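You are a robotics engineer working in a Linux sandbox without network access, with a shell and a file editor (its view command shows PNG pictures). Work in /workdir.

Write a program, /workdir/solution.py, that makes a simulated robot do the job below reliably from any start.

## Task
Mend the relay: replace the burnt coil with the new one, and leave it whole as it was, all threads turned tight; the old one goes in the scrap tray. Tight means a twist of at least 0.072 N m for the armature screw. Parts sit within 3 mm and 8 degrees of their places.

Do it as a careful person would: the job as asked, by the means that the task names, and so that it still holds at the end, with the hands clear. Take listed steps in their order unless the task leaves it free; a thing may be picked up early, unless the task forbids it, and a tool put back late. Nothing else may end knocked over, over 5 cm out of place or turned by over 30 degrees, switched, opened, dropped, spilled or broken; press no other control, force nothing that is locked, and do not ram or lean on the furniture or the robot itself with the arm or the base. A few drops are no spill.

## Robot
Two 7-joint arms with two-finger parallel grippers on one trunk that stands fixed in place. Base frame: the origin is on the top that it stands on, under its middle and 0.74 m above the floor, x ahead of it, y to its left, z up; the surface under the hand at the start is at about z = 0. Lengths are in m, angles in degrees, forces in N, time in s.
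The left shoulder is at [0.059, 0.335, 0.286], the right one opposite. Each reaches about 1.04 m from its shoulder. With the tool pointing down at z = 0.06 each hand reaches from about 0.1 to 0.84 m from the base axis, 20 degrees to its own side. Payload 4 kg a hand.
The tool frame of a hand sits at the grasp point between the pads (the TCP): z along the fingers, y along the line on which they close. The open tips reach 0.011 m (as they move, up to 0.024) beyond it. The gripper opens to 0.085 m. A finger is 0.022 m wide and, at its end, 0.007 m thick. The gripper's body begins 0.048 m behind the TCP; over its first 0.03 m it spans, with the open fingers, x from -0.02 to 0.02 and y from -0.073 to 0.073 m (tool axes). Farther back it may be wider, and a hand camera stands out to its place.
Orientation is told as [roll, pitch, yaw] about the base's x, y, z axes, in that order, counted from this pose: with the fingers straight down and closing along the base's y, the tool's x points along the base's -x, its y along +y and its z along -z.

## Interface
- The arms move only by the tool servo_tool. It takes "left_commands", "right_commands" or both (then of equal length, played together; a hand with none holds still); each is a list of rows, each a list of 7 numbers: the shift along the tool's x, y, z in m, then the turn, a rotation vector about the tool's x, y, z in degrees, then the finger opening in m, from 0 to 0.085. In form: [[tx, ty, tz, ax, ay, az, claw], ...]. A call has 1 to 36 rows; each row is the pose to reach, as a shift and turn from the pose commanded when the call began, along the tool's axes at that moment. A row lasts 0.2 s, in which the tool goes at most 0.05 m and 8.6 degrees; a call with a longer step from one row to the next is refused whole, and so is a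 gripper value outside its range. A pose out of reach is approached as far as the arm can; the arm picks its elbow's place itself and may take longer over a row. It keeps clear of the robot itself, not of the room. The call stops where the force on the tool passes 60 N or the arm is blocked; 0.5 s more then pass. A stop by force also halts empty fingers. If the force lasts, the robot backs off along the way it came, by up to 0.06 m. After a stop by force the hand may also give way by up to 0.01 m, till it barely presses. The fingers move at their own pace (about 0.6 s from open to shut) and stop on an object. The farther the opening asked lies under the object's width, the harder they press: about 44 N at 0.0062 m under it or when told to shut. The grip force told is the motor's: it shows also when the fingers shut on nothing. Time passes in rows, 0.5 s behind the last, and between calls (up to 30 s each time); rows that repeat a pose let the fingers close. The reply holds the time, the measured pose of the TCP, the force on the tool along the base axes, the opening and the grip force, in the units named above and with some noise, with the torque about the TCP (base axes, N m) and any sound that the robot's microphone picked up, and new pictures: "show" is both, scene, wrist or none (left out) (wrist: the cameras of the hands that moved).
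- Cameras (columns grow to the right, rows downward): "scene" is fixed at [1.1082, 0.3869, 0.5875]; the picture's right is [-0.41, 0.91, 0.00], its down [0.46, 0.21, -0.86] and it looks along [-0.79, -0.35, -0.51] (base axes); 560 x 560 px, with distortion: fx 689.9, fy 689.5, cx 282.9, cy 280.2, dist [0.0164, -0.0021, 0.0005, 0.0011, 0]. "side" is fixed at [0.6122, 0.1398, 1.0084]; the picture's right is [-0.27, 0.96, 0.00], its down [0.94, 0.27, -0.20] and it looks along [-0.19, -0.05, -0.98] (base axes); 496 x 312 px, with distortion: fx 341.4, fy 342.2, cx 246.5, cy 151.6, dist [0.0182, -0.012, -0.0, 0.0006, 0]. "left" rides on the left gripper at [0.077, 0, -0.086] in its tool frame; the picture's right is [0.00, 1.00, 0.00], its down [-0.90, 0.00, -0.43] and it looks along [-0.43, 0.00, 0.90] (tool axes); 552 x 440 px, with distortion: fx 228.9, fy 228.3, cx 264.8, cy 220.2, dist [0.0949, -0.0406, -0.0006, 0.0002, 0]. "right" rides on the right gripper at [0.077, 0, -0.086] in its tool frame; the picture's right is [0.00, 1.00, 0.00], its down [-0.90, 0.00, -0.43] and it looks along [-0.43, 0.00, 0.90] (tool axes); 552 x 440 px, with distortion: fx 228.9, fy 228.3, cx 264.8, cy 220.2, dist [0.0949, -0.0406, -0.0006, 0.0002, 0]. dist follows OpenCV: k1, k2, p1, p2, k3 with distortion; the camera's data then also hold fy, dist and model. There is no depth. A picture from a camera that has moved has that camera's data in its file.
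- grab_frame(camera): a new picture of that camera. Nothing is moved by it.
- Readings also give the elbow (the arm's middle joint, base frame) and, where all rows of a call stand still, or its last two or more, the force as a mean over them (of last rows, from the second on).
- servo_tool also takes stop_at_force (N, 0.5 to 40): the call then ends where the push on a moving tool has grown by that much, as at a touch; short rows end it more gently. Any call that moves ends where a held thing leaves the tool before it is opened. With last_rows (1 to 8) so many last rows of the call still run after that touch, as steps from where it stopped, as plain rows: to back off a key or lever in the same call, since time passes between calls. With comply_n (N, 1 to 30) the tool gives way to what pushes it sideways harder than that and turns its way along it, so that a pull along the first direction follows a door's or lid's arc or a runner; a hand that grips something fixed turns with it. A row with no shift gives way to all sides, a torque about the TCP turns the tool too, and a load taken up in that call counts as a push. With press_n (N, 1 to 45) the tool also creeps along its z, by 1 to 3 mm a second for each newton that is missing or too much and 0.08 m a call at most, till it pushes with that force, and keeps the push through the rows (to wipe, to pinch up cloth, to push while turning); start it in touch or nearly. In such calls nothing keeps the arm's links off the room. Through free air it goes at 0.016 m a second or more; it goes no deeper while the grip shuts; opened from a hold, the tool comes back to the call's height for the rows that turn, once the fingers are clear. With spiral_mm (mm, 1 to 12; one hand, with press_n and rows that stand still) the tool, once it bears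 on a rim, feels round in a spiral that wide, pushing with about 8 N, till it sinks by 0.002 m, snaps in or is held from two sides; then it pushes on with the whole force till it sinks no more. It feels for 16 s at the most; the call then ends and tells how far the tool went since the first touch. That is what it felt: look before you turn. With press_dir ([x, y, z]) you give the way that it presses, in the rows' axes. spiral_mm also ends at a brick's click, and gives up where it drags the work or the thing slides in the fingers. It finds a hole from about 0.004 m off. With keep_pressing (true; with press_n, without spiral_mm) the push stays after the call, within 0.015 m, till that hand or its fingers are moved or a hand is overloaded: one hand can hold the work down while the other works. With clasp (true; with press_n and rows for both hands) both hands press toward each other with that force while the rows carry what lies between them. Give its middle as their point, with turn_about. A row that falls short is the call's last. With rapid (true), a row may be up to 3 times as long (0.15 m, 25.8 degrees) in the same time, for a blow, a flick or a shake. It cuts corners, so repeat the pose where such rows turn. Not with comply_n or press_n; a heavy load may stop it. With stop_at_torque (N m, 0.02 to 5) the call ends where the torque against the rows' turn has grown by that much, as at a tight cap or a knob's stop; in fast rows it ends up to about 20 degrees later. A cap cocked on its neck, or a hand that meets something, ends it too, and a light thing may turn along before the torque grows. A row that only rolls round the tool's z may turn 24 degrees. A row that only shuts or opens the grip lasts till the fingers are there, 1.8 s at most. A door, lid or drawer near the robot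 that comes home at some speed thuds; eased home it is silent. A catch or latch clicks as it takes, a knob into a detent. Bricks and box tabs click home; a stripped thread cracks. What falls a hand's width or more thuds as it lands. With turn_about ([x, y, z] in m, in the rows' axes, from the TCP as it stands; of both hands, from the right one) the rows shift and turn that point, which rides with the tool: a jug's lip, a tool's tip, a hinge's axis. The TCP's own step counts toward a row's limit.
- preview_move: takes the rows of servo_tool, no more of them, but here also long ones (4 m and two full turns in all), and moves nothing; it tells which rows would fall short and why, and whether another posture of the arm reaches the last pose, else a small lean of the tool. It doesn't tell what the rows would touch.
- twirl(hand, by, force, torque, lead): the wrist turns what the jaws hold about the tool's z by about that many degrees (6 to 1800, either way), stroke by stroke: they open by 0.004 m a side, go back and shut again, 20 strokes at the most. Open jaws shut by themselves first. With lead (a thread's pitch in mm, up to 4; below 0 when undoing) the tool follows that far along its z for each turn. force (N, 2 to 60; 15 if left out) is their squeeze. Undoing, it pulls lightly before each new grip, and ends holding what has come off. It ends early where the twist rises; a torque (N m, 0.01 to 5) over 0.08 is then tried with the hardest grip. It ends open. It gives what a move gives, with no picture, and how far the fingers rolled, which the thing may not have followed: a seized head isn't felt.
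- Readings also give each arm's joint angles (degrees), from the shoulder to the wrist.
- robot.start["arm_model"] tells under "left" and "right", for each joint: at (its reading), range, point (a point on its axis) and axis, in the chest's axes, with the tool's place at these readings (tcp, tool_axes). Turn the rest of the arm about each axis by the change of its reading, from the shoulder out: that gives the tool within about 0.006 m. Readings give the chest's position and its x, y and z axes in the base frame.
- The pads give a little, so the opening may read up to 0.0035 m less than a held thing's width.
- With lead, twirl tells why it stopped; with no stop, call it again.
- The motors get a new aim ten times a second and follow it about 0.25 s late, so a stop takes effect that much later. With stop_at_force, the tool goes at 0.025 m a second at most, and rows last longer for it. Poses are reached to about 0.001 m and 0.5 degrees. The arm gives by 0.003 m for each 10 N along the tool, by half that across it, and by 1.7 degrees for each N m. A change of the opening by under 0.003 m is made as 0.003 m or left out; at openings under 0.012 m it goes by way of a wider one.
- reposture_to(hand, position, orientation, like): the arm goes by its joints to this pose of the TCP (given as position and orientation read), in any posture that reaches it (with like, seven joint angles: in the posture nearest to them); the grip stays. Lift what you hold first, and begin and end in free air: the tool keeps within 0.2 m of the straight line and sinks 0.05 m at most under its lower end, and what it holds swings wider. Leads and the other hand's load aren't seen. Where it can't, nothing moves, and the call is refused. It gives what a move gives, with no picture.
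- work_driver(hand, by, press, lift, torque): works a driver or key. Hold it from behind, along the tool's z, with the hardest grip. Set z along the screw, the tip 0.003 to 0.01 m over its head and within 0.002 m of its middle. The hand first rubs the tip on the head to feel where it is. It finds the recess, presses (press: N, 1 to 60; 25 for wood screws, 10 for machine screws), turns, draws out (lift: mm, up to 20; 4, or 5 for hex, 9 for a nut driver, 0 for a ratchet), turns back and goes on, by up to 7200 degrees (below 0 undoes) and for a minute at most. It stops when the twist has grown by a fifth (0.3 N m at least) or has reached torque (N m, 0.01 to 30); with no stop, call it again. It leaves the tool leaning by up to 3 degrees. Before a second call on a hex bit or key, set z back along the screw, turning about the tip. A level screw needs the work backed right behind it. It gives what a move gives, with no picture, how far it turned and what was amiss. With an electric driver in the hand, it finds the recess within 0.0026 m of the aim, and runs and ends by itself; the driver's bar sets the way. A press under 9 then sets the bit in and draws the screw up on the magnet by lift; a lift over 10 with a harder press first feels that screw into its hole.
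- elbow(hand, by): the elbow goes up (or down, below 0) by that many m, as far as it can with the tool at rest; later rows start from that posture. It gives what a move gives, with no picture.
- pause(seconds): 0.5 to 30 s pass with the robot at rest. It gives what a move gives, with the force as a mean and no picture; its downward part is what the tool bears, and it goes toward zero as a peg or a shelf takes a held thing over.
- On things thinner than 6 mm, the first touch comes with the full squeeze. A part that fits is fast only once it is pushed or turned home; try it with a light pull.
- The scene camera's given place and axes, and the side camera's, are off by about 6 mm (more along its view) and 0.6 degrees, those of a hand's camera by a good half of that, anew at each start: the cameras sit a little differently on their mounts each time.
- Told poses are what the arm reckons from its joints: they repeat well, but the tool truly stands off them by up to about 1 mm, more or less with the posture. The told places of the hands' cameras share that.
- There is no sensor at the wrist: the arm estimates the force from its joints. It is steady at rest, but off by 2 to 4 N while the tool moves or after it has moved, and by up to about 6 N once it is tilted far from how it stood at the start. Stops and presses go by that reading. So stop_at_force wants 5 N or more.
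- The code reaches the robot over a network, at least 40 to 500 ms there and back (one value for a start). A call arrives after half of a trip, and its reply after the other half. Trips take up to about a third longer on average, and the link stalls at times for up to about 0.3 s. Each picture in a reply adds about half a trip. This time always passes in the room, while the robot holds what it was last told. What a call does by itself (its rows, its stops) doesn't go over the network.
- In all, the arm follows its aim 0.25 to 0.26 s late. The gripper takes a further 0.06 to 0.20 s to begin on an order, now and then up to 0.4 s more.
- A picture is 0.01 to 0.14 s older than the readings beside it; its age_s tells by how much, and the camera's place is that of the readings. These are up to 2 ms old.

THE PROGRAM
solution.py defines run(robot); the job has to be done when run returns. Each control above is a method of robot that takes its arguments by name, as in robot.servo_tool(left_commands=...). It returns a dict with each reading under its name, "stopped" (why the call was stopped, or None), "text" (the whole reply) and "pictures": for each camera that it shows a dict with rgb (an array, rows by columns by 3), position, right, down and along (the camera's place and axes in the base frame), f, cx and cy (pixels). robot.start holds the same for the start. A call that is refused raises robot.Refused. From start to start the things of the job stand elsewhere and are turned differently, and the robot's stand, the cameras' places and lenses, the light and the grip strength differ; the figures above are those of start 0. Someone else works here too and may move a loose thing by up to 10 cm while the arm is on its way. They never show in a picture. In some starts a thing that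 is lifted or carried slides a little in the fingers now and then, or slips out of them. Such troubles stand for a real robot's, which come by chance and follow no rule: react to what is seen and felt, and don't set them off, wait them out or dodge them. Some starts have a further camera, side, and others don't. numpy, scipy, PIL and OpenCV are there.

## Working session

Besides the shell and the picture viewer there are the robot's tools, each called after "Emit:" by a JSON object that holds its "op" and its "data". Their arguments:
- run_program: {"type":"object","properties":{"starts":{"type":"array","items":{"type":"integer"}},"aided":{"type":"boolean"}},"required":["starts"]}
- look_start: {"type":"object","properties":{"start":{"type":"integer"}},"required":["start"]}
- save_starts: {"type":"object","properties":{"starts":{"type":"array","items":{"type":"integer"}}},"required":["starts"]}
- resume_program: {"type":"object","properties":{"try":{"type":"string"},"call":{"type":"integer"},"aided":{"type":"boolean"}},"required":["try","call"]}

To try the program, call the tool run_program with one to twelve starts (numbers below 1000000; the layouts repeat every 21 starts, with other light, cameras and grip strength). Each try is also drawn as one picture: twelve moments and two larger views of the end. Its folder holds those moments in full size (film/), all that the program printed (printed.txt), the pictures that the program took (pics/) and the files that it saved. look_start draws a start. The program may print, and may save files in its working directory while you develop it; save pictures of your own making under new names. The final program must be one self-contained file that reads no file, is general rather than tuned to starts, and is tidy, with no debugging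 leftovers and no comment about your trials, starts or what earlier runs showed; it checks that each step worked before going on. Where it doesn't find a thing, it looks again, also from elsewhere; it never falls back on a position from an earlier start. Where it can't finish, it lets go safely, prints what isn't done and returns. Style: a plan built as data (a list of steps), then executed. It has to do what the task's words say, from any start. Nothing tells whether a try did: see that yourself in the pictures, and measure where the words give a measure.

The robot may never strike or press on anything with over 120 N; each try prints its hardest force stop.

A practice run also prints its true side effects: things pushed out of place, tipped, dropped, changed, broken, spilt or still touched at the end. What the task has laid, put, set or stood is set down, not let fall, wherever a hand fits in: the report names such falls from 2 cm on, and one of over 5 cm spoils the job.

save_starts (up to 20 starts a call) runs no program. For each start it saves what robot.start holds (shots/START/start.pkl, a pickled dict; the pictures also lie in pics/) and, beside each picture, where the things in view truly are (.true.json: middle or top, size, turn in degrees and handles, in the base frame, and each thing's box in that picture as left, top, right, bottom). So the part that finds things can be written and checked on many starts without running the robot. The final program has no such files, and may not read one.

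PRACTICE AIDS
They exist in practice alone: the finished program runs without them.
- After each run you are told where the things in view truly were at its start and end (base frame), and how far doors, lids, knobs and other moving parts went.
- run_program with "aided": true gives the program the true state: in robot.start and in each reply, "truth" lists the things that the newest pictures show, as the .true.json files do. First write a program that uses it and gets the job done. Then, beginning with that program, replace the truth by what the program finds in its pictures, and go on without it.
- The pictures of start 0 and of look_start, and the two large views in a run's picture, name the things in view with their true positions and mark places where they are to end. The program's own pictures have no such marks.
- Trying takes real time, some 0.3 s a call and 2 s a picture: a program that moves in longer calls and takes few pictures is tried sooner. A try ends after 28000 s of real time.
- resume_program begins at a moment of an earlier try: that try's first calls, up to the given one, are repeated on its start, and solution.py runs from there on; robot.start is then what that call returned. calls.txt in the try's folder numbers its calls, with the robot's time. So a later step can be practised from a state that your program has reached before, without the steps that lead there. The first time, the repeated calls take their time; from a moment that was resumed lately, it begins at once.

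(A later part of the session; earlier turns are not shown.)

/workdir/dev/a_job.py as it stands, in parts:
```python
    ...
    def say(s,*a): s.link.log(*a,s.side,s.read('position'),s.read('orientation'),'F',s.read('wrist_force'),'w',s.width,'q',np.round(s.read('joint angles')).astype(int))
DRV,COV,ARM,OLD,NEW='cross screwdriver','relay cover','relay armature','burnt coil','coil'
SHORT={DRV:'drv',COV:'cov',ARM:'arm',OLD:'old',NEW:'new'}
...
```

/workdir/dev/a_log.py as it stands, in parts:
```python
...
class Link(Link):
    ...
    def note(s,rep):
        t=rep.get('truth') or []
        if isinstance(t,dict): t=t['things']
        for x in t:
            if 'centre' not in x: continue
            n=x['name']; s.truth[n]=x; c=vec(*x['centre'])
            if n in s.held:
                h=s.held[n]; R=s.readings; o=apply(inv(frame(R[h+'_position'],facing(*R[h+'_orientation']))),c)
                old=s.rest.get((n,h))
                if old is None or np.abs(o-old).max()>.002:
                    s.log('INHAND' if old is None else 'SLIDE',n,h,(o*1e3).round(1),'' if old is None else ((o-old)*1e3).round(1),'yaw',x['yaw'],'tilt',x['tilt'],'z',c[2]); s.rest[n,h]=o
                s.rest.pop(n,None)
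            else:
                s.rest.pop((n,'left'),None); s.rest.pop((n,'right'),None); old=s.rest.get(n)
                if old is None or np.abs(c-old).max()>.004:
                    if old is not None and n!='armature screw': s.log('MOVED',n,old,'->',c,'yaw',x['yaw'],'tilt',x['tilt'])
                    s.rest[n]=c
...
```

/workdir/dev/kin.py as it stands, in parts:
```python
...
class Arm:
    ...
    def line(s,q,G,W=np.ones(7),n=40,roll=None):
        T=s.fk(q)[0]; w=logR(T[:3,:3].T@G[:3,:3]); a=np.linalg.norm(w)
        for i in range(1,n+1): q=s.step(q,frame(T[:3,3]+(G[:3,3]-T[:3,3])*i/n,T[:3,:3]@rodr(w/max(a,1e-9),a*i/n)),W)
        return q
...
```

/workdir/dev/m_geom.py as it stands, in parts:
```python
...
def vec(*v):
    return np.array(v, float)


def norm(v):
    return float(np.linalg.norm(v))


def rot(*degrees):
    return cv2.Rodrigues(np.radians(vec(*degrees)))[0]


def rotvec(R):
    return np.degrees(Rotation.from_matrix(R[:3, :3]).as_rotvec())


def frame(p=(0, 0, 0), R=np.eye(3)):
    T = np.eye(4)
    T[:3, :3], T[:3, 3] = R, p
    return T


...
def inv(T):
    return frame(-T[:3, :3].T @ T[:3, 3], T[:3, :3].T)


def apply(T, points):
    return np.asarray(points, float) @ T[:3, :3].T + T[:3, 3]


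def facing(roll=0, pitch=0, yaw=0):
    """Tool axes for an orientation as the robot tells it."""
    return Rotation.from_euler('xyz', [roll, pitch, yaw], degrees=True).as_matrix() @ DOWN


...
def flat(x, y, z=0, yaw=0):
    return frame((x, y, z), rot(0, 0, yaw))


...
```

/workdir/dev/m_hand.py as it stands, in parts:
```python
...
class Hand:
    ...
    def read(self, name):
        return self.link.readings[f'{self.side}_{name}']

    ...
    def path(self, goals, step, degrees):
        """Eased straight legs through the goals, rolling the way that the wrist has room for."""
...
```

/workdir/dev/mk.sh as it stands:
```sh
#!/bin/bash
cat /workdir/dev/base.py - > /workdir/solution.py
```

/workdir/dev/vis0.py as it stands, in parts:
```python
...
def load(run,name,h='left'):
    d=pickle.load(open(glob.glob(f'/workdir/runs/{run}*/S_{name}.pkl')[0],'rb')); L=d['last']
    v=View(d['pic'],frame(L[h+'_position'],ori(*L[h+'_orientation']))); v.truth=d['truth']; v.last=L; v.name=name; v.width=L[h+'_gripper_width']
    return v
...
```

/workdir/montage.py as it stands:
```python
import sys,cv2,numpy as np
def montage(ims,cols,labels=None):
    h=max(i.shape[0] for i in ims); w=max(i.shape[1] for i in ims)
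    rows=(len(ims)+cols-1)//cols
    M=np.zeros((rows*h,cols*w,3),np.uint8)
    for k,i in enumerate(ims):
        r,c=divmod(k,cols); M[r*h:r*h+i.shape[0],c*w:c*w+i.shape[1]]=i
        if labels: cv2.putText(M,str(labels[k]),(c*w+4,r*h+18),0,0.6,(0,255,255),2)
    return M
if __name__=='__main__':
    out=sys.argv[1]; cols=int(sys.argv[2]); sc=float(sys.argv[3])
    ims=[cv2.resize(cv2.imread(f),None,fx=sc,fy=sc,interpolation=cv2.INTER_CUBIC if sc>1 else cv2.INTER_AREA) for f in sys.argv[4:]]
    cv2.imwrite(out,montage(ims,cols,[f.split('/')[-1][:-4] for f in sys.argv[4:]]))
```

```bash
cd /workdir && f(){ grep -h "$2" runs/021_start$1/printed.txt | grep -v "^\[.*\] \(give\|offer\|back\|over\|pre\|down\|grip\)" | sed 's/cross screwdriver/drv/; s/ e \[[^]]*\]//; s/stopped in row/ROW/; s/(left hand).*//; s/ stroke//' | cut -c1-150; }; echo 17; f 17 "undo\] stroke" | awk '{$1="";$2="";$3="";print}'; echo 2; f 2 "tighten\] stroke"| awk '{$1="";$2="";$3="";print}'; echo 4;  f 4 "tighten\] \(stroke\|tight\)"| awk '{$1="";$2="";$3="";print}'; echo 9; f 9 "undo\] \(stroke\|INH\|taken\|TRUE\)" | awk '{$1="";$2="";$3="";print}'
```

```text
17
   0 k0 [0.3 0.2 0.1] L0.1680 end [ 0.6 0.5 81.4] d 65.0 top 0.084 F [-2.9, 0.9, 5.5] Tz -0.18 -0.13
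   1 k0 [ 0.2 -0.1 0. ] L0.1680 end [ 0.4 -0.3 81.5] d 97.0 top 0.084 F [0.1, -1.5, 4.2] Tz -0.22 -0.24
   2 k0 [-0.3 0.2 -0.3] L0.1680 end [ 0.2 0.2 81.8] d 179.0 top 0.085 F [-2.6, -2.6, 5.9] Tz -0.11 -0.13
   3 k0 [0.2 0.3 0.5] L0.1680 end [-1.3 -0.3 85.3] d 162.0 top 0.085 F [-2.2, 0.3, 8.5] Tz -0.21 -0.12
   4 k0 [-0.1 0.2 0. ] L0.1680 end [ 0.3 0.3 82.4] d 109.0 top 0.085 F [-1.9, -1.4, 7.2] Tz -0.34 0.02
   5 k0 [-0.2 -0.7 -0.6] L0.1680 end [-0.1 0.5 82.7] d 179.0 top 0.086 F [-1.0, -1.2, 5.3] Tz -0.24 -0.24
   6 k0 [ 0.2 0.3 -0.2] L0.1680 end [ 0. 0.4 83.4] d 179.0 top 0.086 F [0.9, -1.6, 4.2] Tz -0.16 0.01
   7 k0 [0.5 0.1 0.2] L0.1680 end [ 0.7 0.8 84.7] d 162.0 top 0.086 F [0.6, -1.5, 3.6] Tz -0.16 -0.29
   8 k0 [ 0.3 -0.1 0. ] L0.1680 end [ 0.4 0.7 83.7] d 111.0 top 0.087 F [-1.0, -0.4, 3.9] Tz -0.31 -0.07
   9 k0 [ 0.2 -0.2 0. ] L0.1680 end [ 0.8 0.9 85. ] d 99.0 top 0.087 F [-0.4, 0.5, 5.2] Tz -0.19 -0.36
   10 k0 [-0.1 -0.4 -0.8] L0.1680 end [ 0.5 0.6 84.2] d 170.0 top 0.087 F [-1.0, -0.5, 3.3] Tz -0.29 -0.21
   11 k0 [0.1 0.2 0. ] L0.1680 end [ 0.6 0.5 84.3] d 91.0 top 0.088 F [-0.4, -1.6, 6.3] Tz -0.16 -0.19
   12 k0 [-0.2 0.9 -0.4] L0.1680 end [ 0.2 0.5 84.7] d 179.0 top 0.088 F [-2.3, -0.5, 7.4] Tz -0.3 -0.21
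   13 k0 [ 0.1 -0.4 0.2] L0.1680 end [ 0.3 0.6 85. ] d 179.0 top 0.088 F [0.0, 0.2, 2.5] Tz -0.26 -0.28
   14 k0 [ 0.3 -0.1 0. ] L0.1680 end [ 0.3 0.2 85.5] d 179.0 top 0.089 F [-1.3, -2.9, 5.8] Tz -0.15 -0.26
2
   0 k0 [-0.1 0.1 0.2] L0.1680 end [-0.8 -1.4 85.3] d 179.0 top 0.088 F [-0.6, -0.2, 5.2] Tz -0.06 -0.2
   1 k0 [ 0.1 -0.4 0. ] L0.1680 end [-0.4 -1. 84.9] d 180.0 top 0.088 F [-1.7, 0.8, 4.9] Tz -0.14 0.0
   2 k0 [ 0.1 -0.3 -0.1] L0.1680 end [-0.5 -1.1 84.3] d 180.0 top 0.088 F [-1.7, -0.6, 7.1] Tz -0.12 0.01
   3 k0 [0.1 0.1 0.2] L0.1680 end [ 1.1 -0.3 84.2] d 69.0 top 0.087 F [-0.5, 2.4, -0.3] Tz -0.26 -0.06 ROW 15
4
   0 k0 [ 0.4 0.2 -0.4] L0.1680 end [ 1. -0.9 86.3] d 164.0 top 0.088 F [1.1, 0.1, 5.0] Tz -0.06 -0.05
   1 k0 [-0.2 -0. 0.2] L0.1680 end [ 1.2 0.1 86. ] d 179.0 top 0.088 F [0.1, 1.2, 4.8] Tz 0.06 0.05
   2 k0 [-0.2 -0.2 -0.2] L0.1680 end [ 1.2 0.2 85.6] d 179.0 top 0.088 F [0.9, 0.2, 4.6] Tz -0.01 0.02
   3 k0 [ 0.8 -0. -0.5] L0.1680 end [ 1. 0. 85.1] d 180.0 top 0.087 F [0.4, 0.7, 6.9] Tz 0.0 -0.02
   4 k0 [ 0. -0. 0.1] L0.1680 end [ 1.5 -0.1 84.8] d 180.0 top 0.087 F [0.4, -0.4, 6.0] Tz -0.06 0.0
   5 k0 [ 0.1 -0.3 -0.2] L0.1696 end [ 1.2 -0.1 82.9] d 180.0 top 0.086 F [1.2, 0.4, 4.7] Tz -0.04 -0.1
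   6 k0 [ 0.6 0.2 -0.1] L0.1696 end [ 1.2 0.1 82.3] d 180.0 top 0.086 F [0.8, 0.2, 3.0] Tz 0.0 0.08
   7 k0 [ 0.5 0.7 -0.5] L0.1696 end [ 1. -0.1 81.9] d 180.0 top 0.086 F [-0.4, -1.4, 6.4] Tz 0.02 -0.06
   8 k0 [ 0.2 -0.1 0.1] L0.1696 end [ 1. -0.1 81.5] d 179.0 top 0.085 F [1.6, 0.7, 5.0] Tz -0.1 -0.09
   9 k0 [ 0.2 -0.2 0.2] L0.1696 end [ 0.9 0.1 81. ] d 179.0 top 0.085 F [1.2, 0.9, 3.6] Tz -0.09 -0.03
   10 k0 [-0.3 0.6 0.6] L0.1696 end [ 0.8 -0.1 80.4] d 178.0 top 0.084 F [0.5, 0.5, 4.0] Tz -0.14 -0.09
   11 k0 [ 0.6 -0.1 -0.1] L0.1696 end [ 0.7 0. 80. ] d 180.0 top 0.084 F [0.2, -0.1, 4.4] Tz 0.0 -0.01
   12 k0 [0.7 0.2 0.4] L0.1696 end [ 1.3 0.5 80.2] d 36.0 top 0.084 F [0.7, 0.1, 0.3] Tz -0.12 0.02 ROW 10
   tight [-0.07, 0.03, 0.01] 25.999999999999993
9
   INHAND drv right [19. 0.1 10.6] yaw -12.0 tilt 0 z 0.015
   taken left [0.3442, 0.2607, 0.1762] [41.4, 0.2, -172.0] F [1.1, 1.5, 0.1] w 0.0292 q [-32 19 -5 132 -47 55 56]
   INHAND drv left [-0.1 4.3 66.4] yaw -82.0 tilt 45 z 0.129
   TRUE drv [0.3, 0.24, 0.012] -118.0 101
   TRUE armature screw [0.375, 0.07, 0.077] 180.0 0
   INHAND drv right [18.3 3.9 14.5] yaw -121.0 tilt 100 z 0.012
   taken left [0.3396, 0.2614, 0.1752] [42.1, 0.3, -172.1] F [0.3, -2.8, 1.7] w 0.0316 q [-32 19 -4 133 -48 56 58]
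   INHAND drv left [-0.3 -1.5 67.5] yaw -87.0 tilt 94 z 0.123
   0 k0 [-0. -0.3 0. ] L0.1680 end [ 5. -3.8 81.6] d 6.0 top 0.084 F [1.2, -1.5, 5.7] Tz 0.06 -0.06
   1 k1 [-0.5 0.6 -0.5] L0.1680 end [-0.8 -1.3 82.6] d 53.0 top 0.084 F [0.0, -0.7, 4.8] Tz -0.02 -0.03
   2 k2 [0.7 0.1 0. ] L0.1680 end [ 1.7 -3.6 85.5] d 22.0 top 0.084 F [1.2, -1.0, 5.7] Tz -0.05 0.03
   3 k3 [ 0.1 0.5 -0.5] L0.1697 end [-0.3 -1.8 81.2] d 161.0 top 0.085 F [1.1, -0.7, 5.8] Tz 0.03 -0.03
   4 k3 [-0.2 -0.3 0. ] L0.1697 end [ 0.3 -0.6 81.5] d 179.0 top 0.085 F [-0.8, 0.3, 5.5] Tz -0.1 -0.11
   5 k3 [-0.1 0.6 -0.8] L0.1697 end [ 0.6 -0.6 82.1] d 179.0 top 0.085 F [-0.3, -1.0, 4.0] Tz -0.04 -0.06
   6 k3 [-0.3 -0.2 0.3] L0.1697 end [ 2.3 -2.1 80.9] d 86.0 top 0.085 F [0.5, -1.5, 5.5] Tz -0.09 -0.09
   7 k3 [0.2 0.1 0.5] L0.1647 end [ 3.1 -1.7 86. ] d 72.0 top 0.086 F [1.1, -1.1, 6.7] Tz -0.06 -0.03
   8 k3 [ 0.3 -0.3 0.1] L0.1647 end [ 3.3 -3.2 86. ] d 60.0 top 0.086 F [1.4, -1.8, 3.9] Tz -0.13 -0.03
   9 k4 [ 0.3 -0.2 0.3] L0.1647 end [ 2.1 -3.3 86.6] d 102.0 top 0.086 F [-1.3, -0.9, 4.3] Tz -0.01 -0.02
   10 k4 [ 0.7 -0.1 0.5] L0.1647 end [ 1.6 -2.3 86.3] d 53.0 top 0.086 F [0.8, -1.5, 3.9] Tz -0.1 -0.06
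   11 k5 [-0.2 0.4 0.3] L0.1647 end [ 0.2 -0.3 83.8] d 160.0 top 0.086 F [-1.3, -0.1, 6.1] Tz -0.02 -0.08
   12 k5 [-0.1 -0.6 0.2] L0.1647 end [ 0.3 0. 84.2] d 179.0 top 0.087 F [0.2, 0.5, 5.6] Tz 0.08 -0.01
   13 k5 [0.3 0. 0.1] L0.1647 end [ 0.5 0.2 84.5] d 180.0 top 0.087 F [0.7, 2.3, 4.9] Tz -0.06 0.02
   14 k5 [ 0.3 -0.1 0.1] L0.1647 end [ 0.3 -0.1 85. ] d 179.0 top 0.088 F [-1.1, -0.9, 5.4] Tz -0.04 0.05
   15 k5 [-0.2 0. -0.2] L0.1647 end [ 0.6 0.4 85.3] d 175.0 top 0.088 F [-0.8, 0.0, 6.1] Tz -0.08 -0.11
   16 k5 [-0.2 -0.2 0.1] L0.1647 end [ 0.5 0.1 85.6] d 179.0 top 0.088 F [-0.2, 1.5, 6.6] Tz 0.06 0.0
   17 k5 [ 0.3 -0.1 0.2] L0.1647 end [ 0.9 0.1 85.9] d 180.0 top 0.089 F [-1.1, -0.2, 5.7] Tz -0.06 -0.03
   18 k5 [ 0.1 -0.4 -0.1] L0.1647 end [ 0.7 -0.7 86.1] d 180.0 top 0.089 F [1.5, 0.8, 7.5] Tz -0.12 -0.1
   19 k5 [ 0.1 -0.7 -0.4] L0.1600 end [ 1.7 -2. 89.2] d 80.0 top 0.089 F [0.3, -0.7, 3.4] Tz -0.02 0.02
   TRUE drv [0.166, 0.125, 0.012] -16.0 101
```

```bash
cd /workdir && ls runs/021_start15/*.pkl | sed 's/.*S_//; s/.pkl//' | tr '\n' ' '; cat > dev/data.py <<'E'
import glob,pickle,sys,cv2,numpy as np
sys.path.insert(0,'/workdir')
from montage import montage
def files(run,pat='*'): return sorted(glob.glob(f'/workdir/runs/{run}/S_*_{pat}.pkl'))
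def raw(f):
    d=pickle.load(open(f,'rb')); d['pic']['rgb']=cv2.imdecode(d['pic']['rgb'],1); d['name']=f.split('/')[-2].replace('_start','/')+' '+f.split('/')[-1][2:-4]; return d
def sheet(fs,cols=3,box=None,k=1,fn='/workdir/m.png'):
    ims=[];L=[]
    for f in fs:
        d=raw(f); im=d['pic']['rgb'][...,::-1]
        if box: im=im[box[1]:box[3],box[0]:box[2]]
        im=cv2.resize(im,None,fx=k,fy=k,interpolation=cv2.INTER_CUBIC); ims.append((255*(im/255.)**.8).astype(np.uint8)); L.append(d['name'])
    cv2.imwrite(fn,montage(ims,cols,L))
if __name__=='__main__':
    fs=[]
    for a in sys.argv[2:]:
        r,p=a.split(':')[:2]; i=int((a.split(':')+[0])[2]); fs.append(files(r.replace('/','_start'),p)[i])
    sheet(fs,int(sys.argv[1]))
E
python dev/data.py 3 021/15:survey_near 021/15:drv_far 021/15:pre_drv 021/15:give 021/15:pre_take 021/15:tip0 021/15:ltip 021/15:hover0 021/15:pre_back
```

```text
001_survey_near 002_survey_far 003_cal0 004_cal1 005_cal2 006_cal3 007_cal4 008_pre_cov 009_at_cov 010_grip_cov 011_held_cov 012_low_cov 013_put_cov 014_parked_cov 015_rcal0 016_rcal1 017_rcal2 018_rcal3 019_rcal4 020_drv_far 021_pre_drv 022_at_drv 023_grip_drv 024_held_drv 025_give 026_pre_take 027_tip0 028_ltip 029_tip90 030_tip-90 031_over 032_hover0 033_seated0 034_hover1 035_seated1 036_hover7 037_hover12 038_seated12 039_ltip_after 040_pre_back 041_back 042_low_drv 043_put_drv 044_laid 045_loose 046_pre_arm 047_at_arm 048_grip_arm 049_held_arm 050_low_arm 051_put_arm 052_bare 053_pre_old 054_at_old 055_grip_old 056_held_old 057_over_tray 058_low_old 059_put_old 060_in_tray 061_new_far 062_pre_new 063_at_new 064_grip_new 065_held_new 066_low_new 067_put_new 068_tabs0 069_tabs1 070_tabs2 071_pre_new 072_at_new 073_grip_new 074_held_new 075_new_over 076_new_seated 077_new_side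 078_arm_far 079_pre_arm 080_at_arm 081_grip_arm 082_held_arm 083_arm_over 084_low_arm 085_put_arm 086_drv_far 087_pre_drv 088_at_drv 089_grip_drv 090_held_drv 091_give 092_pre_take 093_tip0 094_ltip 095_tip90 096_tip-90 097_over 098_hover0 099_seated0 100_hover1 101_seated1 102_hover7 103_hover12 104_tight 105_ltip_after 106_pre_back 107_back 108_low_drv 109_put_drv 110_laid 111_cov_far 112_pre_cov 113_at_cov 114_grip_cov 115_held_cov 116_cov_over 117_cov_low 118_done 
```

View /workdir/m.png

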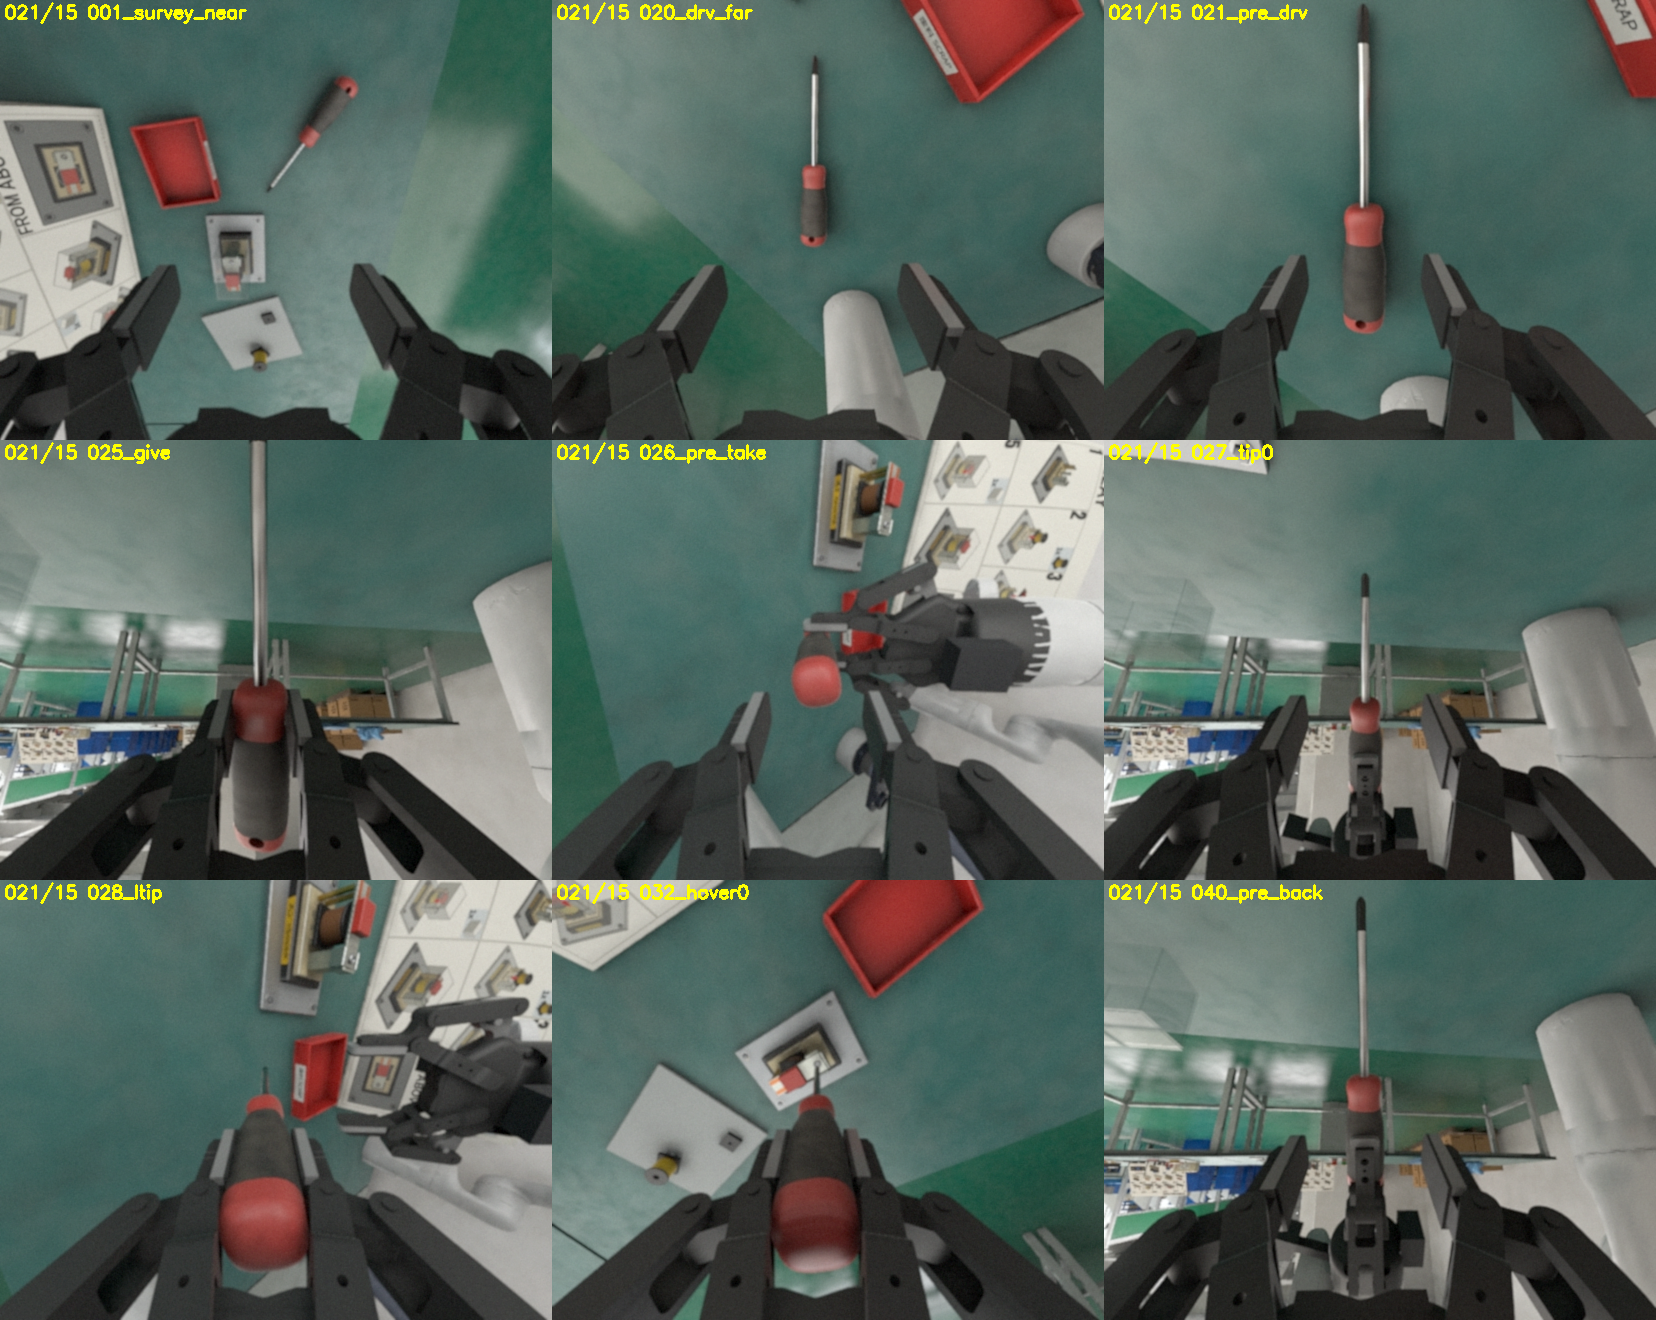

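```bash
cd /workdir && python dev/data.py 4 021/2:cal1 021/2:pre_cov 021/2:held_cov 021/2:cov_far 021/2:cov_over 021/2:loose 021/2:held_arm 021/2:arm_far 021/2:arm_over 021/2:bare 021/2:new_far 021/2:tabs1 021/2:pre_new:-1 021/2:new_over 021/2:new_side 021/2:in_tray
```

```text
(no output)
```

View /workdir/m.png

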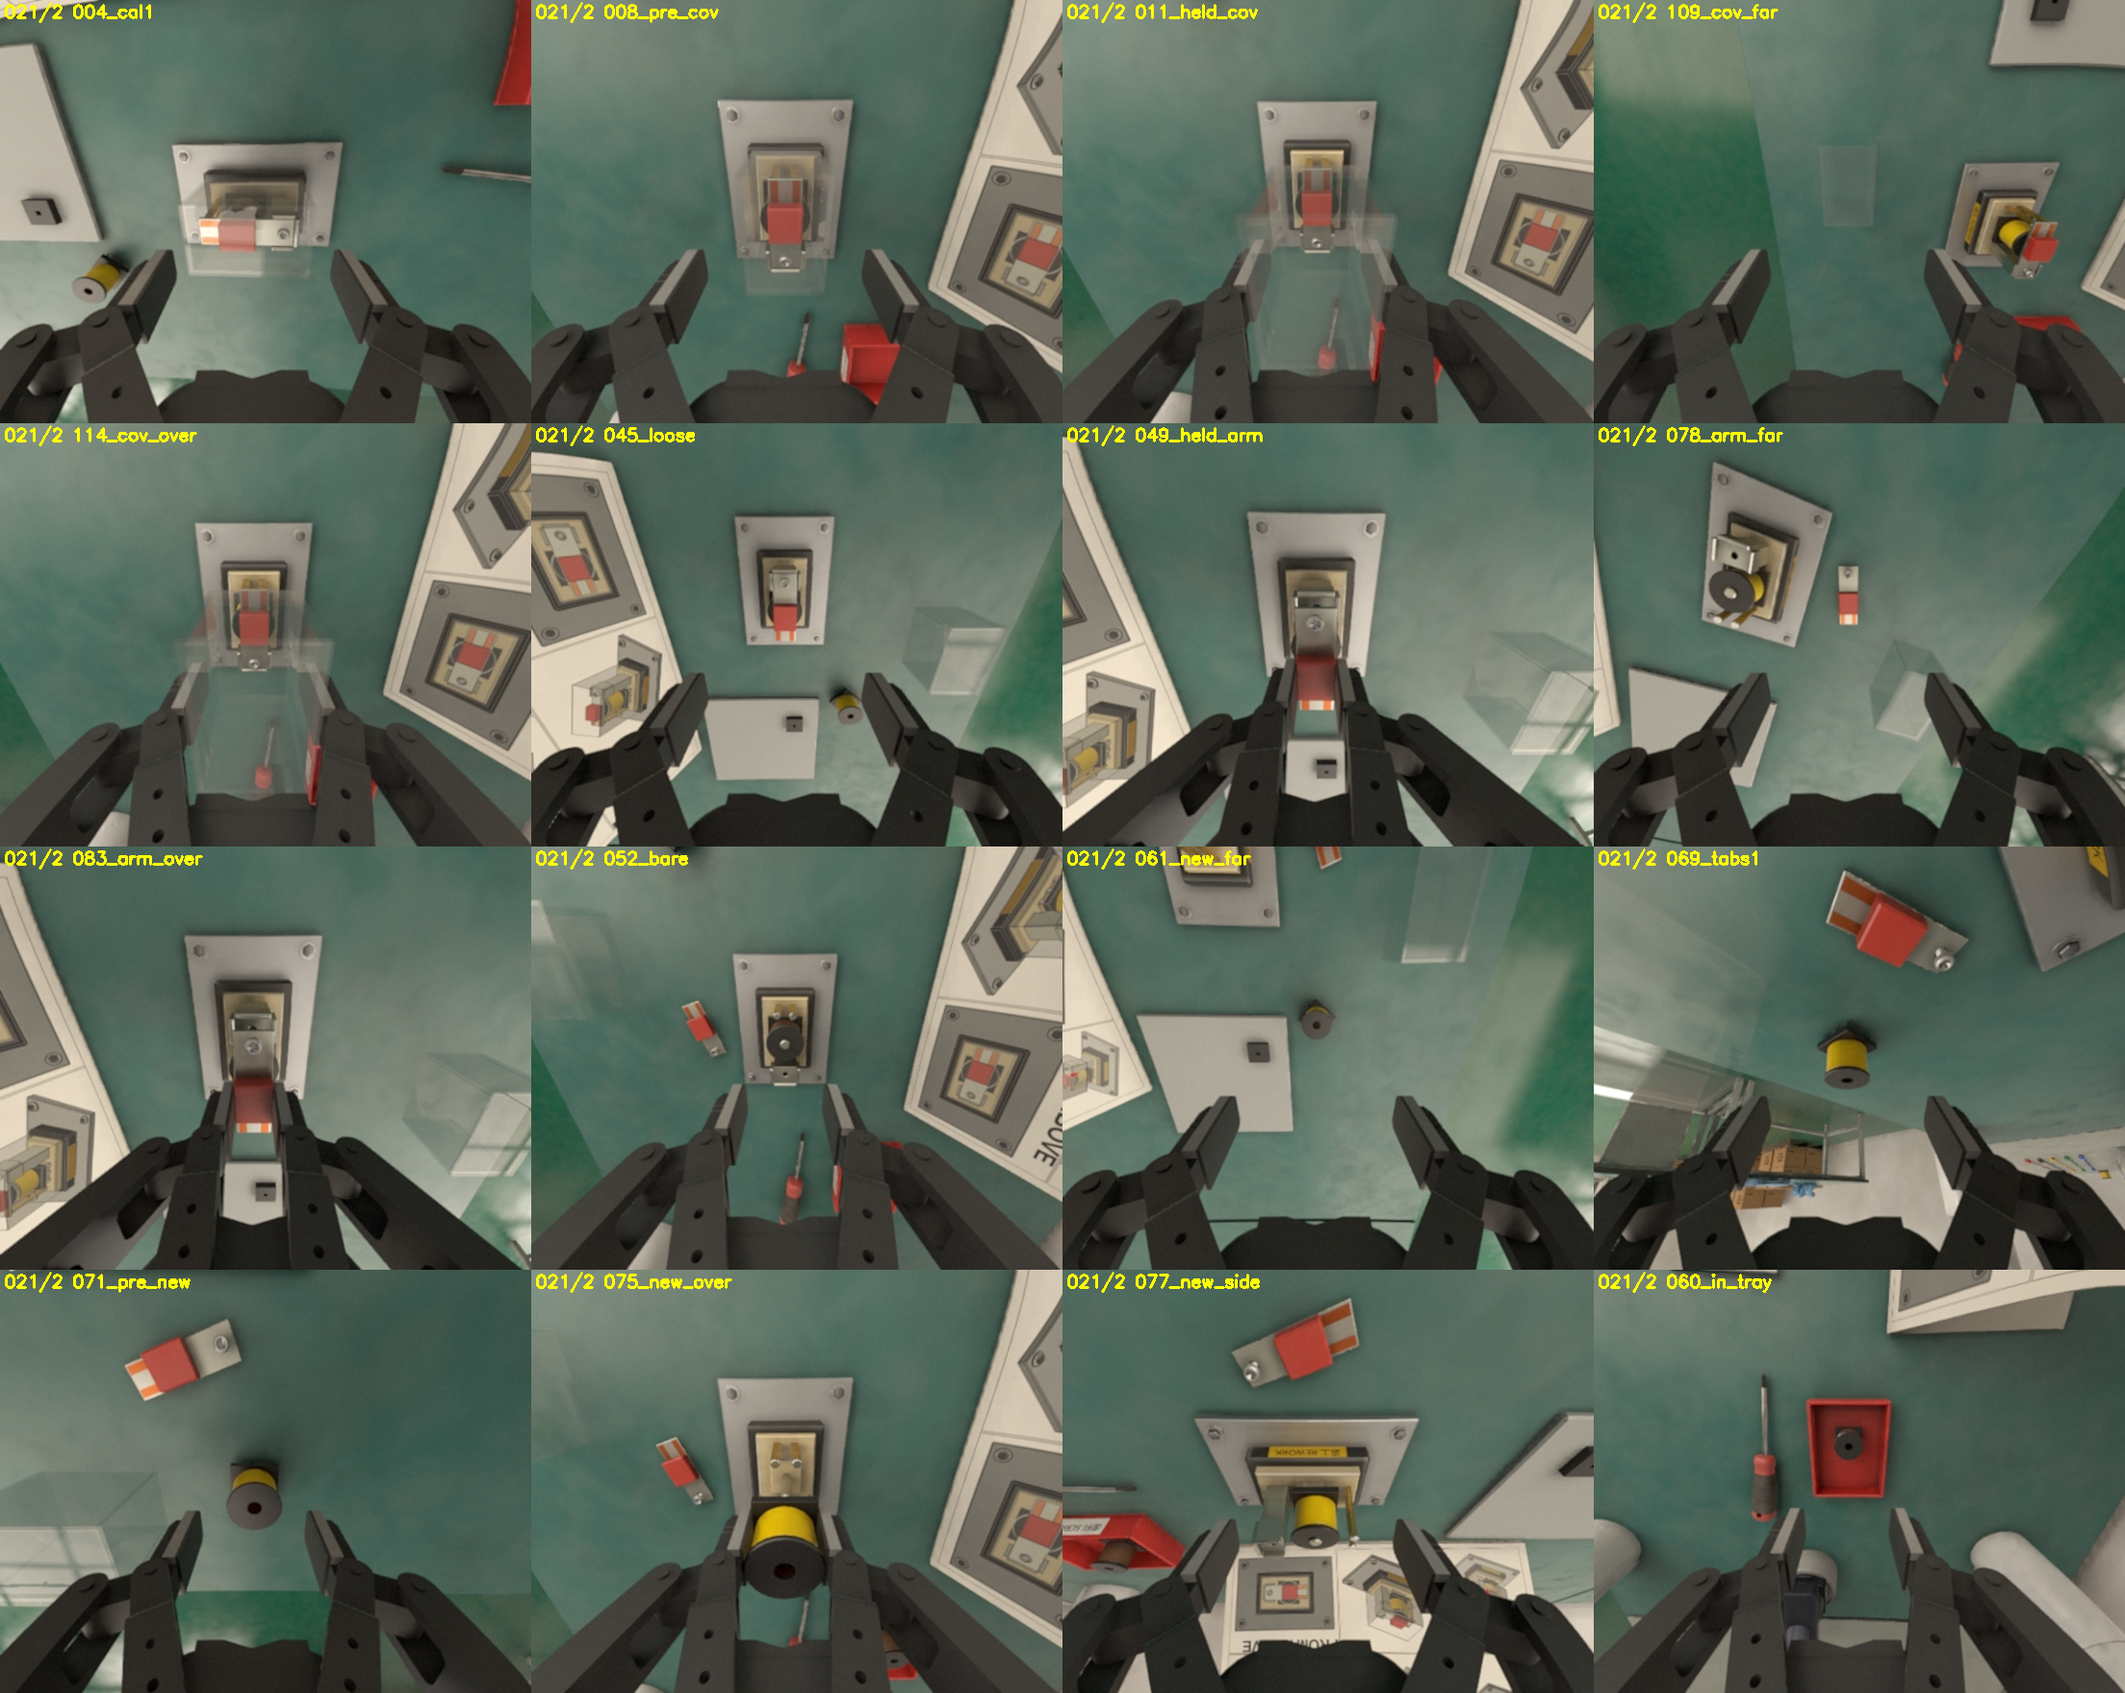

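```bash
cd /workdir && cat > dev/m_shape.py <<'E'


# ---------------------------------------------------------------- shapes (given in mm, kept in m)

class Box:
    def __init__(self, x, y, z, colour=None):
        self.low, self.high = np.array([x, y, z], float).T / 1000
        self.colour = colour

    def edges(self, eye, gap):
        """Points on the edges that face the eye, and the edges' directions."""
        points, ways = [], []
        for a, b, c in ((0, 1, 2), (1, 2, 0), (2, 0, 1)):
            count = int((self.high[a] - self.low[a]) / gap + 0.3)
            for i, u in ((-1, self.low[b]), (1, self.high[b])):
                for j, w in ((-1, self.low[c]), (1, self.high[c])):
                    if self.colour == 'clear' or i * (eye[b] - u) > 0 or j * (eye[c] - w) > 0:
                        p = np.zeros((count, 3))
                        p[:, a], p[:, b], p[:, c] = spread(self.low[a], self.high[a], count), u, w
                        points.append(p)
                        ways.append(np.tile(np.eye(3)[a], (count, 1)))
        return np.vstack(points or [np.zeros((0, 3))]), np.vstack(ways or [np.zeros((0, 3))])

    def skin(self, gap):
        ticks = [np.r_[a, spread(a, b, max(1, int((b - a) / gap))), b] for a, b in zip(self.low, self.high)]
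        grid = np.stack(np.meshgrid(*ticks), -1).reshape(-1, 3)
        return grid[((grid == self.low) | (grid == self.high)).sum(1) == 1]

    def hides(self, points, eye):
        way = eye - points + 1e-12
        a, b = (self.low + 2e-5 - points) / way, (self.high - 2e-5 - points) / way
        return np.maximum(np.minimum(a, b).max(1), 0) < np.minimum(np.maximum(a, b).min(1), 1)


class Round:
    """A cylinder or cone along z; rims tells which of its two ends show as a line."""

    def __init__(self, radius, z, colour=None, at=(0, 0), rims=(True, True)):
        self.radius, self.z, self.at = np.ones(2) * radius / 1000, vec(*z) / 1000, vec(*at) / 1000
        self.colour, self.rims = colour, rims

    def ring(self, radius, z, gap):
        angle = np.linspace(0, 2 * np.pi, max(6, int(2 * np.pi * radius / gap)), endpoint=False)
        out = np.c_[np.cos(angle), np.sin(angle), 0 * angle]
        return vec(*self.at, z) + radius * out, np.cross((0, 0, 1), out)

    def edges(self, eye, gap):
        parts = [self.ring(r, z, gap) for r, z, shown in zip(self.radius, self.z, self.rims) if shown]
        side = eye[:2] - self.at
        slope = (self.radius[1] - self.radius[0]) / (self.z[1] - self.z[0])
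        graze = (self.radius[0] + slope * (eye[2] - self.z[0])) / max(norm(side), 1e-9)
        for sign in (-1, 1) if abs(graze) < 0.9 else ():
            angle = math.atan2(side[1], side[0]) + sign * math.acos(graze)
            a, b = np.c_[self.at + np.outer(self.radius, (math.cos(angle), math.sin(angle))), self.z]
            u = spread(0, 1, int(norm(b - a) / gap + 0.3))
            parts.append((a + np.outer(u, b - a), np.tile((b - a) / norm(b - a), (len(u), 1))))
        return tuple(np.vstack([np.zeros((0, 3))] + [part[i] for part in parts]) for i in (0, 1))

    def skin(self, gap):
        u = spread(0, 1, max(1, int((self.z[1] - self.z[0]) / gap)))
        rings = list(zip(np.interp(u, (0, 1), self.radius), np.interp(u, (0, 1), self.z)))
        rings += [(0.65 * r, z) for r, z in zip(self.radius, self.z)]
        return np.vstack([self.ring(r, z, gap)[0] for r, z in rings])

    def hides(self, points, eye):
        way, q = eye - points + 1e-12, points[:, :2] - self.at
        slope = (self.radius[1] - self.radius[0]) / (self.z[1] - self.z[0])
        r, dr = self.radius[0] - 2e-5 + slope * (points[:, 2] - self.z[0]), slope * way[:, 2]
        u, v = ((z - points[:, 2]) / way[:, 2] for z in self.z + (2e-5, -2e-5))
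        first, last = np.maximum(np.minimum(u, v), 0), np.minimum(np.maximum(u, v), 1)
        a = (way[:, :2] ** 2).sum(1) - dr * dr
        b = (q * way[:, :2]).sum(1) - r * dr
        c = (q * q).sum(1) - r * r
        nearest = np.clip(-b / np.where(abs(a) < 1e-12, 1e-12, a), first, last)
        return (first < last) & np.any([a * t * t + 2 * b * t + c < 0 for t in (first, nearest, last)], 0)


def spread(low, high, count):
    return low + (high - low) * (np.arange(count) + 1) / (count + 1)


def hidden(solids, points, eye):
    return np.any([np.zeros(len(points), bool)] + [s.hides(points, eye) for s in solids if s.colour != 'clear'], 0)


def fingers(width):
    """What of the gripper may be in its camera's way."""
    half, tip = 500 * width, 22 - 14 * (width / 0.085) ** 2
    solids = [Box((-40, 30), (-45, 45), (-80, -50))]
    for s in (-1, 1):
        solids.append(Box((-12, 12), sorted((s * (half - 0.3), s * (half + 10))), (tip - 40, tip + 1)))
        solids.append(Box((-21, 21), sorted((s * (half + 1), s * 75)), (-70, tip - 33)))
    return solids
E
cat > dev/m_view.py <<'E'


# ---------------------------------------------------------------- pictures

class View:
    """A picture of a hand's camera."""

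    def __init__(self, picture, hand):
        self.hand, self.tool, self.fingers = hand, hand.pose, fingers(hand.width)
        self.rgb = picture['rgb'].astype(np.float32)
        self.soft = np.sqrt(self.rgb + 4)
        self.size = vec(*self.rgb.shape[1::-1])
        self.focal = vec(picture['f'], picture.get('fy', picture['f']))
        self.middle = vec(picture['cx'], picture['cy'])
        self.distortion = vec(*picture.get('dist', [0] * 5))

    @property
    def pose(self):
        return self.tool @ self.hand.mount

    def pixels(self, points):
        """Where points given in the camera's axes show."""
        depth = np.maximum(points[..., 2], 1e-3)
        x, y = points[..., 0] / depth, points[..., 1] / depth
        r = np.minimum(x * x + y * y, 2.5)
        k1, k2, p1, p2, k3 = self.distortion
        gain = 1 + r * (k1 + r * (k2 + r * k3))
        return np.stack([x * gain + 2 * p1 * x * y + p2 * (r + 2 * x * x),
                         y * gain + p1 * (r + 2 * y * y) + 2 * p2 * x * y], -1) * self.focal + self.middle

    def project(self, points):
        return self.pixels(apply(inv(self.pose), points))

    def on_level(self, pixels, height):
        """Where the rays of these pixels meet a level plane."""
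        matrix = np.array([[self.focal[0], 0, self.middle[0]], [0, self.focal[1], self.middle[1]], [0, 0, 1]])
        q = cv2.undistortPoints(np.array(pixels, float).reshape(-1, 1, 2), matrix, self.distortion)[:, 0]
        rays = np.c_[q, np.ones(len(q))] @ self.pose[:3, :3].T
        return self.pose[:3, 3] + rays * (height - self.pose[2, 3]) / np.minimum(rays[:, 2:], -1e-3)

    def sees(self, points):
        """Which of these points are in the picture and not behind the fingers."""
        uv = self.project(points)
        inside = ((uv > 5) & (uv < self.size - 5)).all(1)
        return inside & ~hidden(self.fingers, apply(inv(self.tool), points), self.hand.mount[:3, 3])

    def visible(self, solids, pose, points, others):
        shown = self.sees(apply(pose, points))
        for blockers, place in [(solids, pose), *others]:
            to_local = inv(place)
            shown &= ~hidden(blockers, apply(to_local @ pose, points), apply(to_local, self.pose[:3, 3]))
        return shown

    def outline(self, solids, pose, spacing, others=()):
        """Visible edge points of a shape, so many pixels apart, and the edges' normals in the picture."""
        eye = apply(inv(pose), self.pose[:3, 3])
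        parts = [s.edges(eye, spacing * max(norm(eye), 0.1) / self.focal[0]) for s in solids]
        points, ways = (np.vstack([part[i] for part in parts]) for i in (0, 1))
        along = self.project(apply(pose, points + 1e-3 * ways)) - self.project(apply(pose, points))
        length = np.linalg.norm(along, axis=1)
        keep = self.visible(solids, pose, points, others) & (length > 0.3e-3 * self.focal[0] / max(norm(eye), 0.2))
        return points[keep], along[keep, ::-1] * (1, -1) / length[keep, None]

    def nearest_edges(self, pixels, normals, reach):
        """Offset along each normal to the likeliest edge, and that edge's strength."""
        steps = np.arange(-reach - 1.5, reach + 1.51, 0.5)
        across = normals[:, None, None] * steps[:, None, None]
        along = (normals[:, ::-1] * (1, -1))[:, None, None] * vec(-1.5, 0, 1.5)[:, None]
        profile = sample(self.soft, pixels[:, None, None] + across + along, cv2.INTER_CUBIC).mean(2)
        slope = np.linalg.norm(profile[:, 3:] - profile[:, :-3], axis=2)
        steps = (steps[3:] + steps[:-3]) / 2
        peaks = slope[:, 1:-1] * ((slope[:, 1:-1] >= slope[:, :-2]) & (slope[:, 1:-1] > slope[:, 2:]))
        best = np.argmax(np.sqrt(peaks) * np.exp(-0.25 * (steps[1:-1] / (0.6 * reach)) ** 2), 1)
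        rows = np.arange(len(best))
        a, b, c = (slope[rows, best + i] for i in range(3))
        return steps[best + 1] + np.clip(0.25 * (a - c) / np.minimum(a - 2 * b + c, -1e-6), -0.5, 0.5), peaks[rows, best]


def sample(image, pixels, method=cv2.INTER_LINEAR):
    rows = pixels.astype(np.float32).reshape(len(pixels), -1, 2)
    found = cv2.remap(image, rows, None, method, borderMode=cv2.BORDER_REPLICATE)
    return found.reshape(*pixels.shape[:-1], -1)


def nudge(x):
    return frame(x[:3], rot(*x[3:6]))


def fit_edges(solids, views, arrange, spread_, reaches=(4, 3, 2, 1.5, 1.5), faint=1.0, others=()):
    """Fit parameters, a priori zero within spread_, so that the shape's edges lie on those in the pictures.

    arrange(x, view) gives the shape's pose as that view has it. Returns the parameters and the
    share of the edge points that found an edge.
    """
    spread_ = vec(*spread_)
    x, free, share = 0 * spread_, np.flatnonzero(spread_), 0.0
    for reach in reaches:
        offsets, strengths, slopes = [], [], []
        for view in views:
            points, normals = view.outline(solids, arrange(x, view), 4, others)
            if not len(points):
                continue
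            pixels = view.project(apply(arrange(x, view), points))
            offset, strength = view.nearest_edges(pixels, normals, reach)
            moved = [view.project(apply(arrange(x + 1e-3 * spread_ * (np.arange(len(x)) == i), view), points))
                     for i in free]
            slopes.append(((np.array(moved) - pixels) * normals).sum(2).T * 1e3)
            offsets.append(offset)
            strengths.append(strength)
        if not offsets:
            return x, 0.0
        offset, strength, J = np.concatenate(offsets), np.concatenate(strengths), np.vstack(slopes)
        step = np.zeros(len(free))
        for _ in range(6):
            weight = np.minimum(strength / faint, 1) / (1 + ((offset - J @ step) / (0.3 * reach)) ** 2) ** 2
            step = np.linalg.solve(J.T @ (weight[:, None] * J) + np.eye(len(free)),
                                   J.T @ (weight * offset) - x[free] / spread_[free])
        x[free] += step * spread_[free]
        share = np.mean((abs(offset - J @ step) < 0.8) & (strength > 0.3 * faint))
    return x, share
E
cat > dev/lab.py <<'E'
import sys,glob,pickle,time,os
sys.path.insert(0,'/workdir/dev')
from data import *
for m in os.environ.get('MODS','geom shape view parts').split():
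    exec(compile(open(f'/workdir/dev/m_{m}.py').read(),f'/workdir/dev/m_{m}.py','exec'))
np.set_printoptions(precision=2,suppress=True,linewidth=200)
NOM=frame((.077,0,-.086),Rotation.from_matrix(np.array([[0,1,0],[-.903,0,-.43],[-.43,0,.903]]).T).as_matrix())
class FH:
    def __init__(s,side): s.side=side; s.mount=NOM.copy(); s.balance=None
class Run:
    def __init__(s,name,cal=True):
        s.name=name.replace('/','_start'); s.h={k:FH(k) for k in('left','right')}; s.relay={}
        f=f'/workdir/runs/{s.name}/cal.pkl'
        if cal and os.path.exists(f):
            for k,(M,P) in pickle.load(open(f,'rb')).items(): s.h[k].mount=M; s.relay[k]=P
    def views(s,pat): return [s.load(f) for f in files(s.name,pat)]
    def view(s,pat,i=0): return s.load(files(s.name,pat)[i])
    def load(s,f):
        d=raw(f); h=s.h[d['side']]; L=d['last']; h.pose=frame(L[h.side+'_position'],facing(*L[h.side+'_orientation'])); h.width=L[h.side+'_gripper_width']
        v=View(d['pic'],h); v.truth=d.get('truth'); v.last=L; v.name=d['name']; v.poses={k:frame(L[k+'_position'],facing(*L[k+'_orientation'])) for k in s.h}; v.extra=d; return v
def show(items,cols=3,W=560,fn='/workdir/m.png',dot=18,gamma=.75):
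    ims=[];L=[]
    for v,uvs,box in items:
        if box is None:
            a=np.vstack(uvs); a=np.clip(a,0,v.size); c=(a.min(0)+a.max(0))/2; r=(a.max(0)-a.min(0)).max()/2+10
            box=[int(max(0,c[0]-r)),int(max(0,c[1]-r)),int(c[0]+r),int(c[1]+r)]
        x0,y0,x1,y1=box; im=v.rgb[y0:y1,x0:x1,::-1]; k=W/max(im.shape[:2])
        im=cv2.resize(im,None,fx=k,fy=k,interpolation=cv2.INTER_CUBIC); im=(255*(np.clip(im,0,255)/255.)**gamma).astype(np.uint8).copy()
        for uv,col in zip(uvs,[(0,255,0),(255,0,255),(255,255,0),(0,0,255)]):
            for u in uv: cv2.circle(im,(int(((u[0]-x0+.5)*k-.5)*16),int(((u[1]-y0+.5)*k-.5)*16)),dot,col,-1,cv2.LINE_AA,4)
        ims.append(im);L.append(v.name)
    cv2.imwrite(fn,montage(ims,cols,L))
def ov(v,sol,P,sp=3,others=()): return v.project(apply(P,v.outline(sol,P,sp,others)[0]))
def tc(v,n): return vec(*v.truth[n]['centre'])
DRV,COV,ARM,OLD,NEW='cross screwdriver','relay cover','relay armature','burnt coil','coil'
R21=[f'021/{n}' for n in(0,2,4,9,11,15,16,17)]
E
cat > dev/m_parts.py <<'E'
BASE = [Box((-80, 80), (-55, 55), (0, 6), 'pale'), Box((-47, 47), (-31.4, 31.4), (6, 24), 'dark'),
        Box((-40, 40), (-24.4, 24.4), (24, 30.5))]
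TOP=[Box((-33,37),(-11,11),(77,80)),Box((-4,20),(-11,11),(80,90),'red'),Round(17,(32,74),at=(6,0),rims=(False,False)),Box((-35,-15),(-13,13),(30,77))]
E
cat > /tmp/cal.py <<'E'
from lab import *
items=[]
for n in R21:
    r=Run(n,False); out={}
    for side,pat in(('left','cal?'),('right','rcal?')):
        V=r.views(pat); c=tc(V[0],OLD)-[.006,0,.053]; P=flat(c[0]+.002,c[1]-.002); h=r.h[side]; t=time.time()
        for it in range(2):
            f=lambda x,v: v.pose@inv(nudge(x[6:]))@inv(v.pose)@P@nudge(x[:6])
            x,sh=fit_edges(BASE+TOP[:2],V,f,[.005,.005,.001,.1,.1,2,.004,.004,.004,.4,.4,.4],(6,5,4,3,2) if it==0 else (2,1.5,1.5),others=[(TOP[2:],P)])
            P=P@nudge(x[:6]); h.mount=h.mount@nudge(x[6:])
        out[side]=(h.mount,P); D=inv(NOM)@h.mount
        print(n,side,round(sh,2),'relay',(P[:3,3]-c)*1e3,rotvec(P),'mount',(h.mount-NOM)[:3,3]*1e3,rotvec(D),round(time.time()-t,1))
        if n=='021/4': items+=[(v,[ov(v,BASE+TOP[:2],P,3,[(TOP[2:],P)])],None) for v in V[1:4]]
    pickle.dump(out,open(f'/workdir/runs/{r.name}/cal.pkl','wb'))
show(items)
E
export PYTHONPATH=/workdir/dev; python /tmp/cal.py
```

```text
Traceback (most recent call last):
  File "/tmp/cal.py", line 1, in <module>
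    from lab import *
  File "/workdir/dev/lab.py", line 3, in <module>
    from data import *
  File "/workdir/dev/data.py", line 1, in <module>
    import glob,pickle,sys,cv2,numpy as np
ModuleNotFoundError: No module named 'cv2'
```

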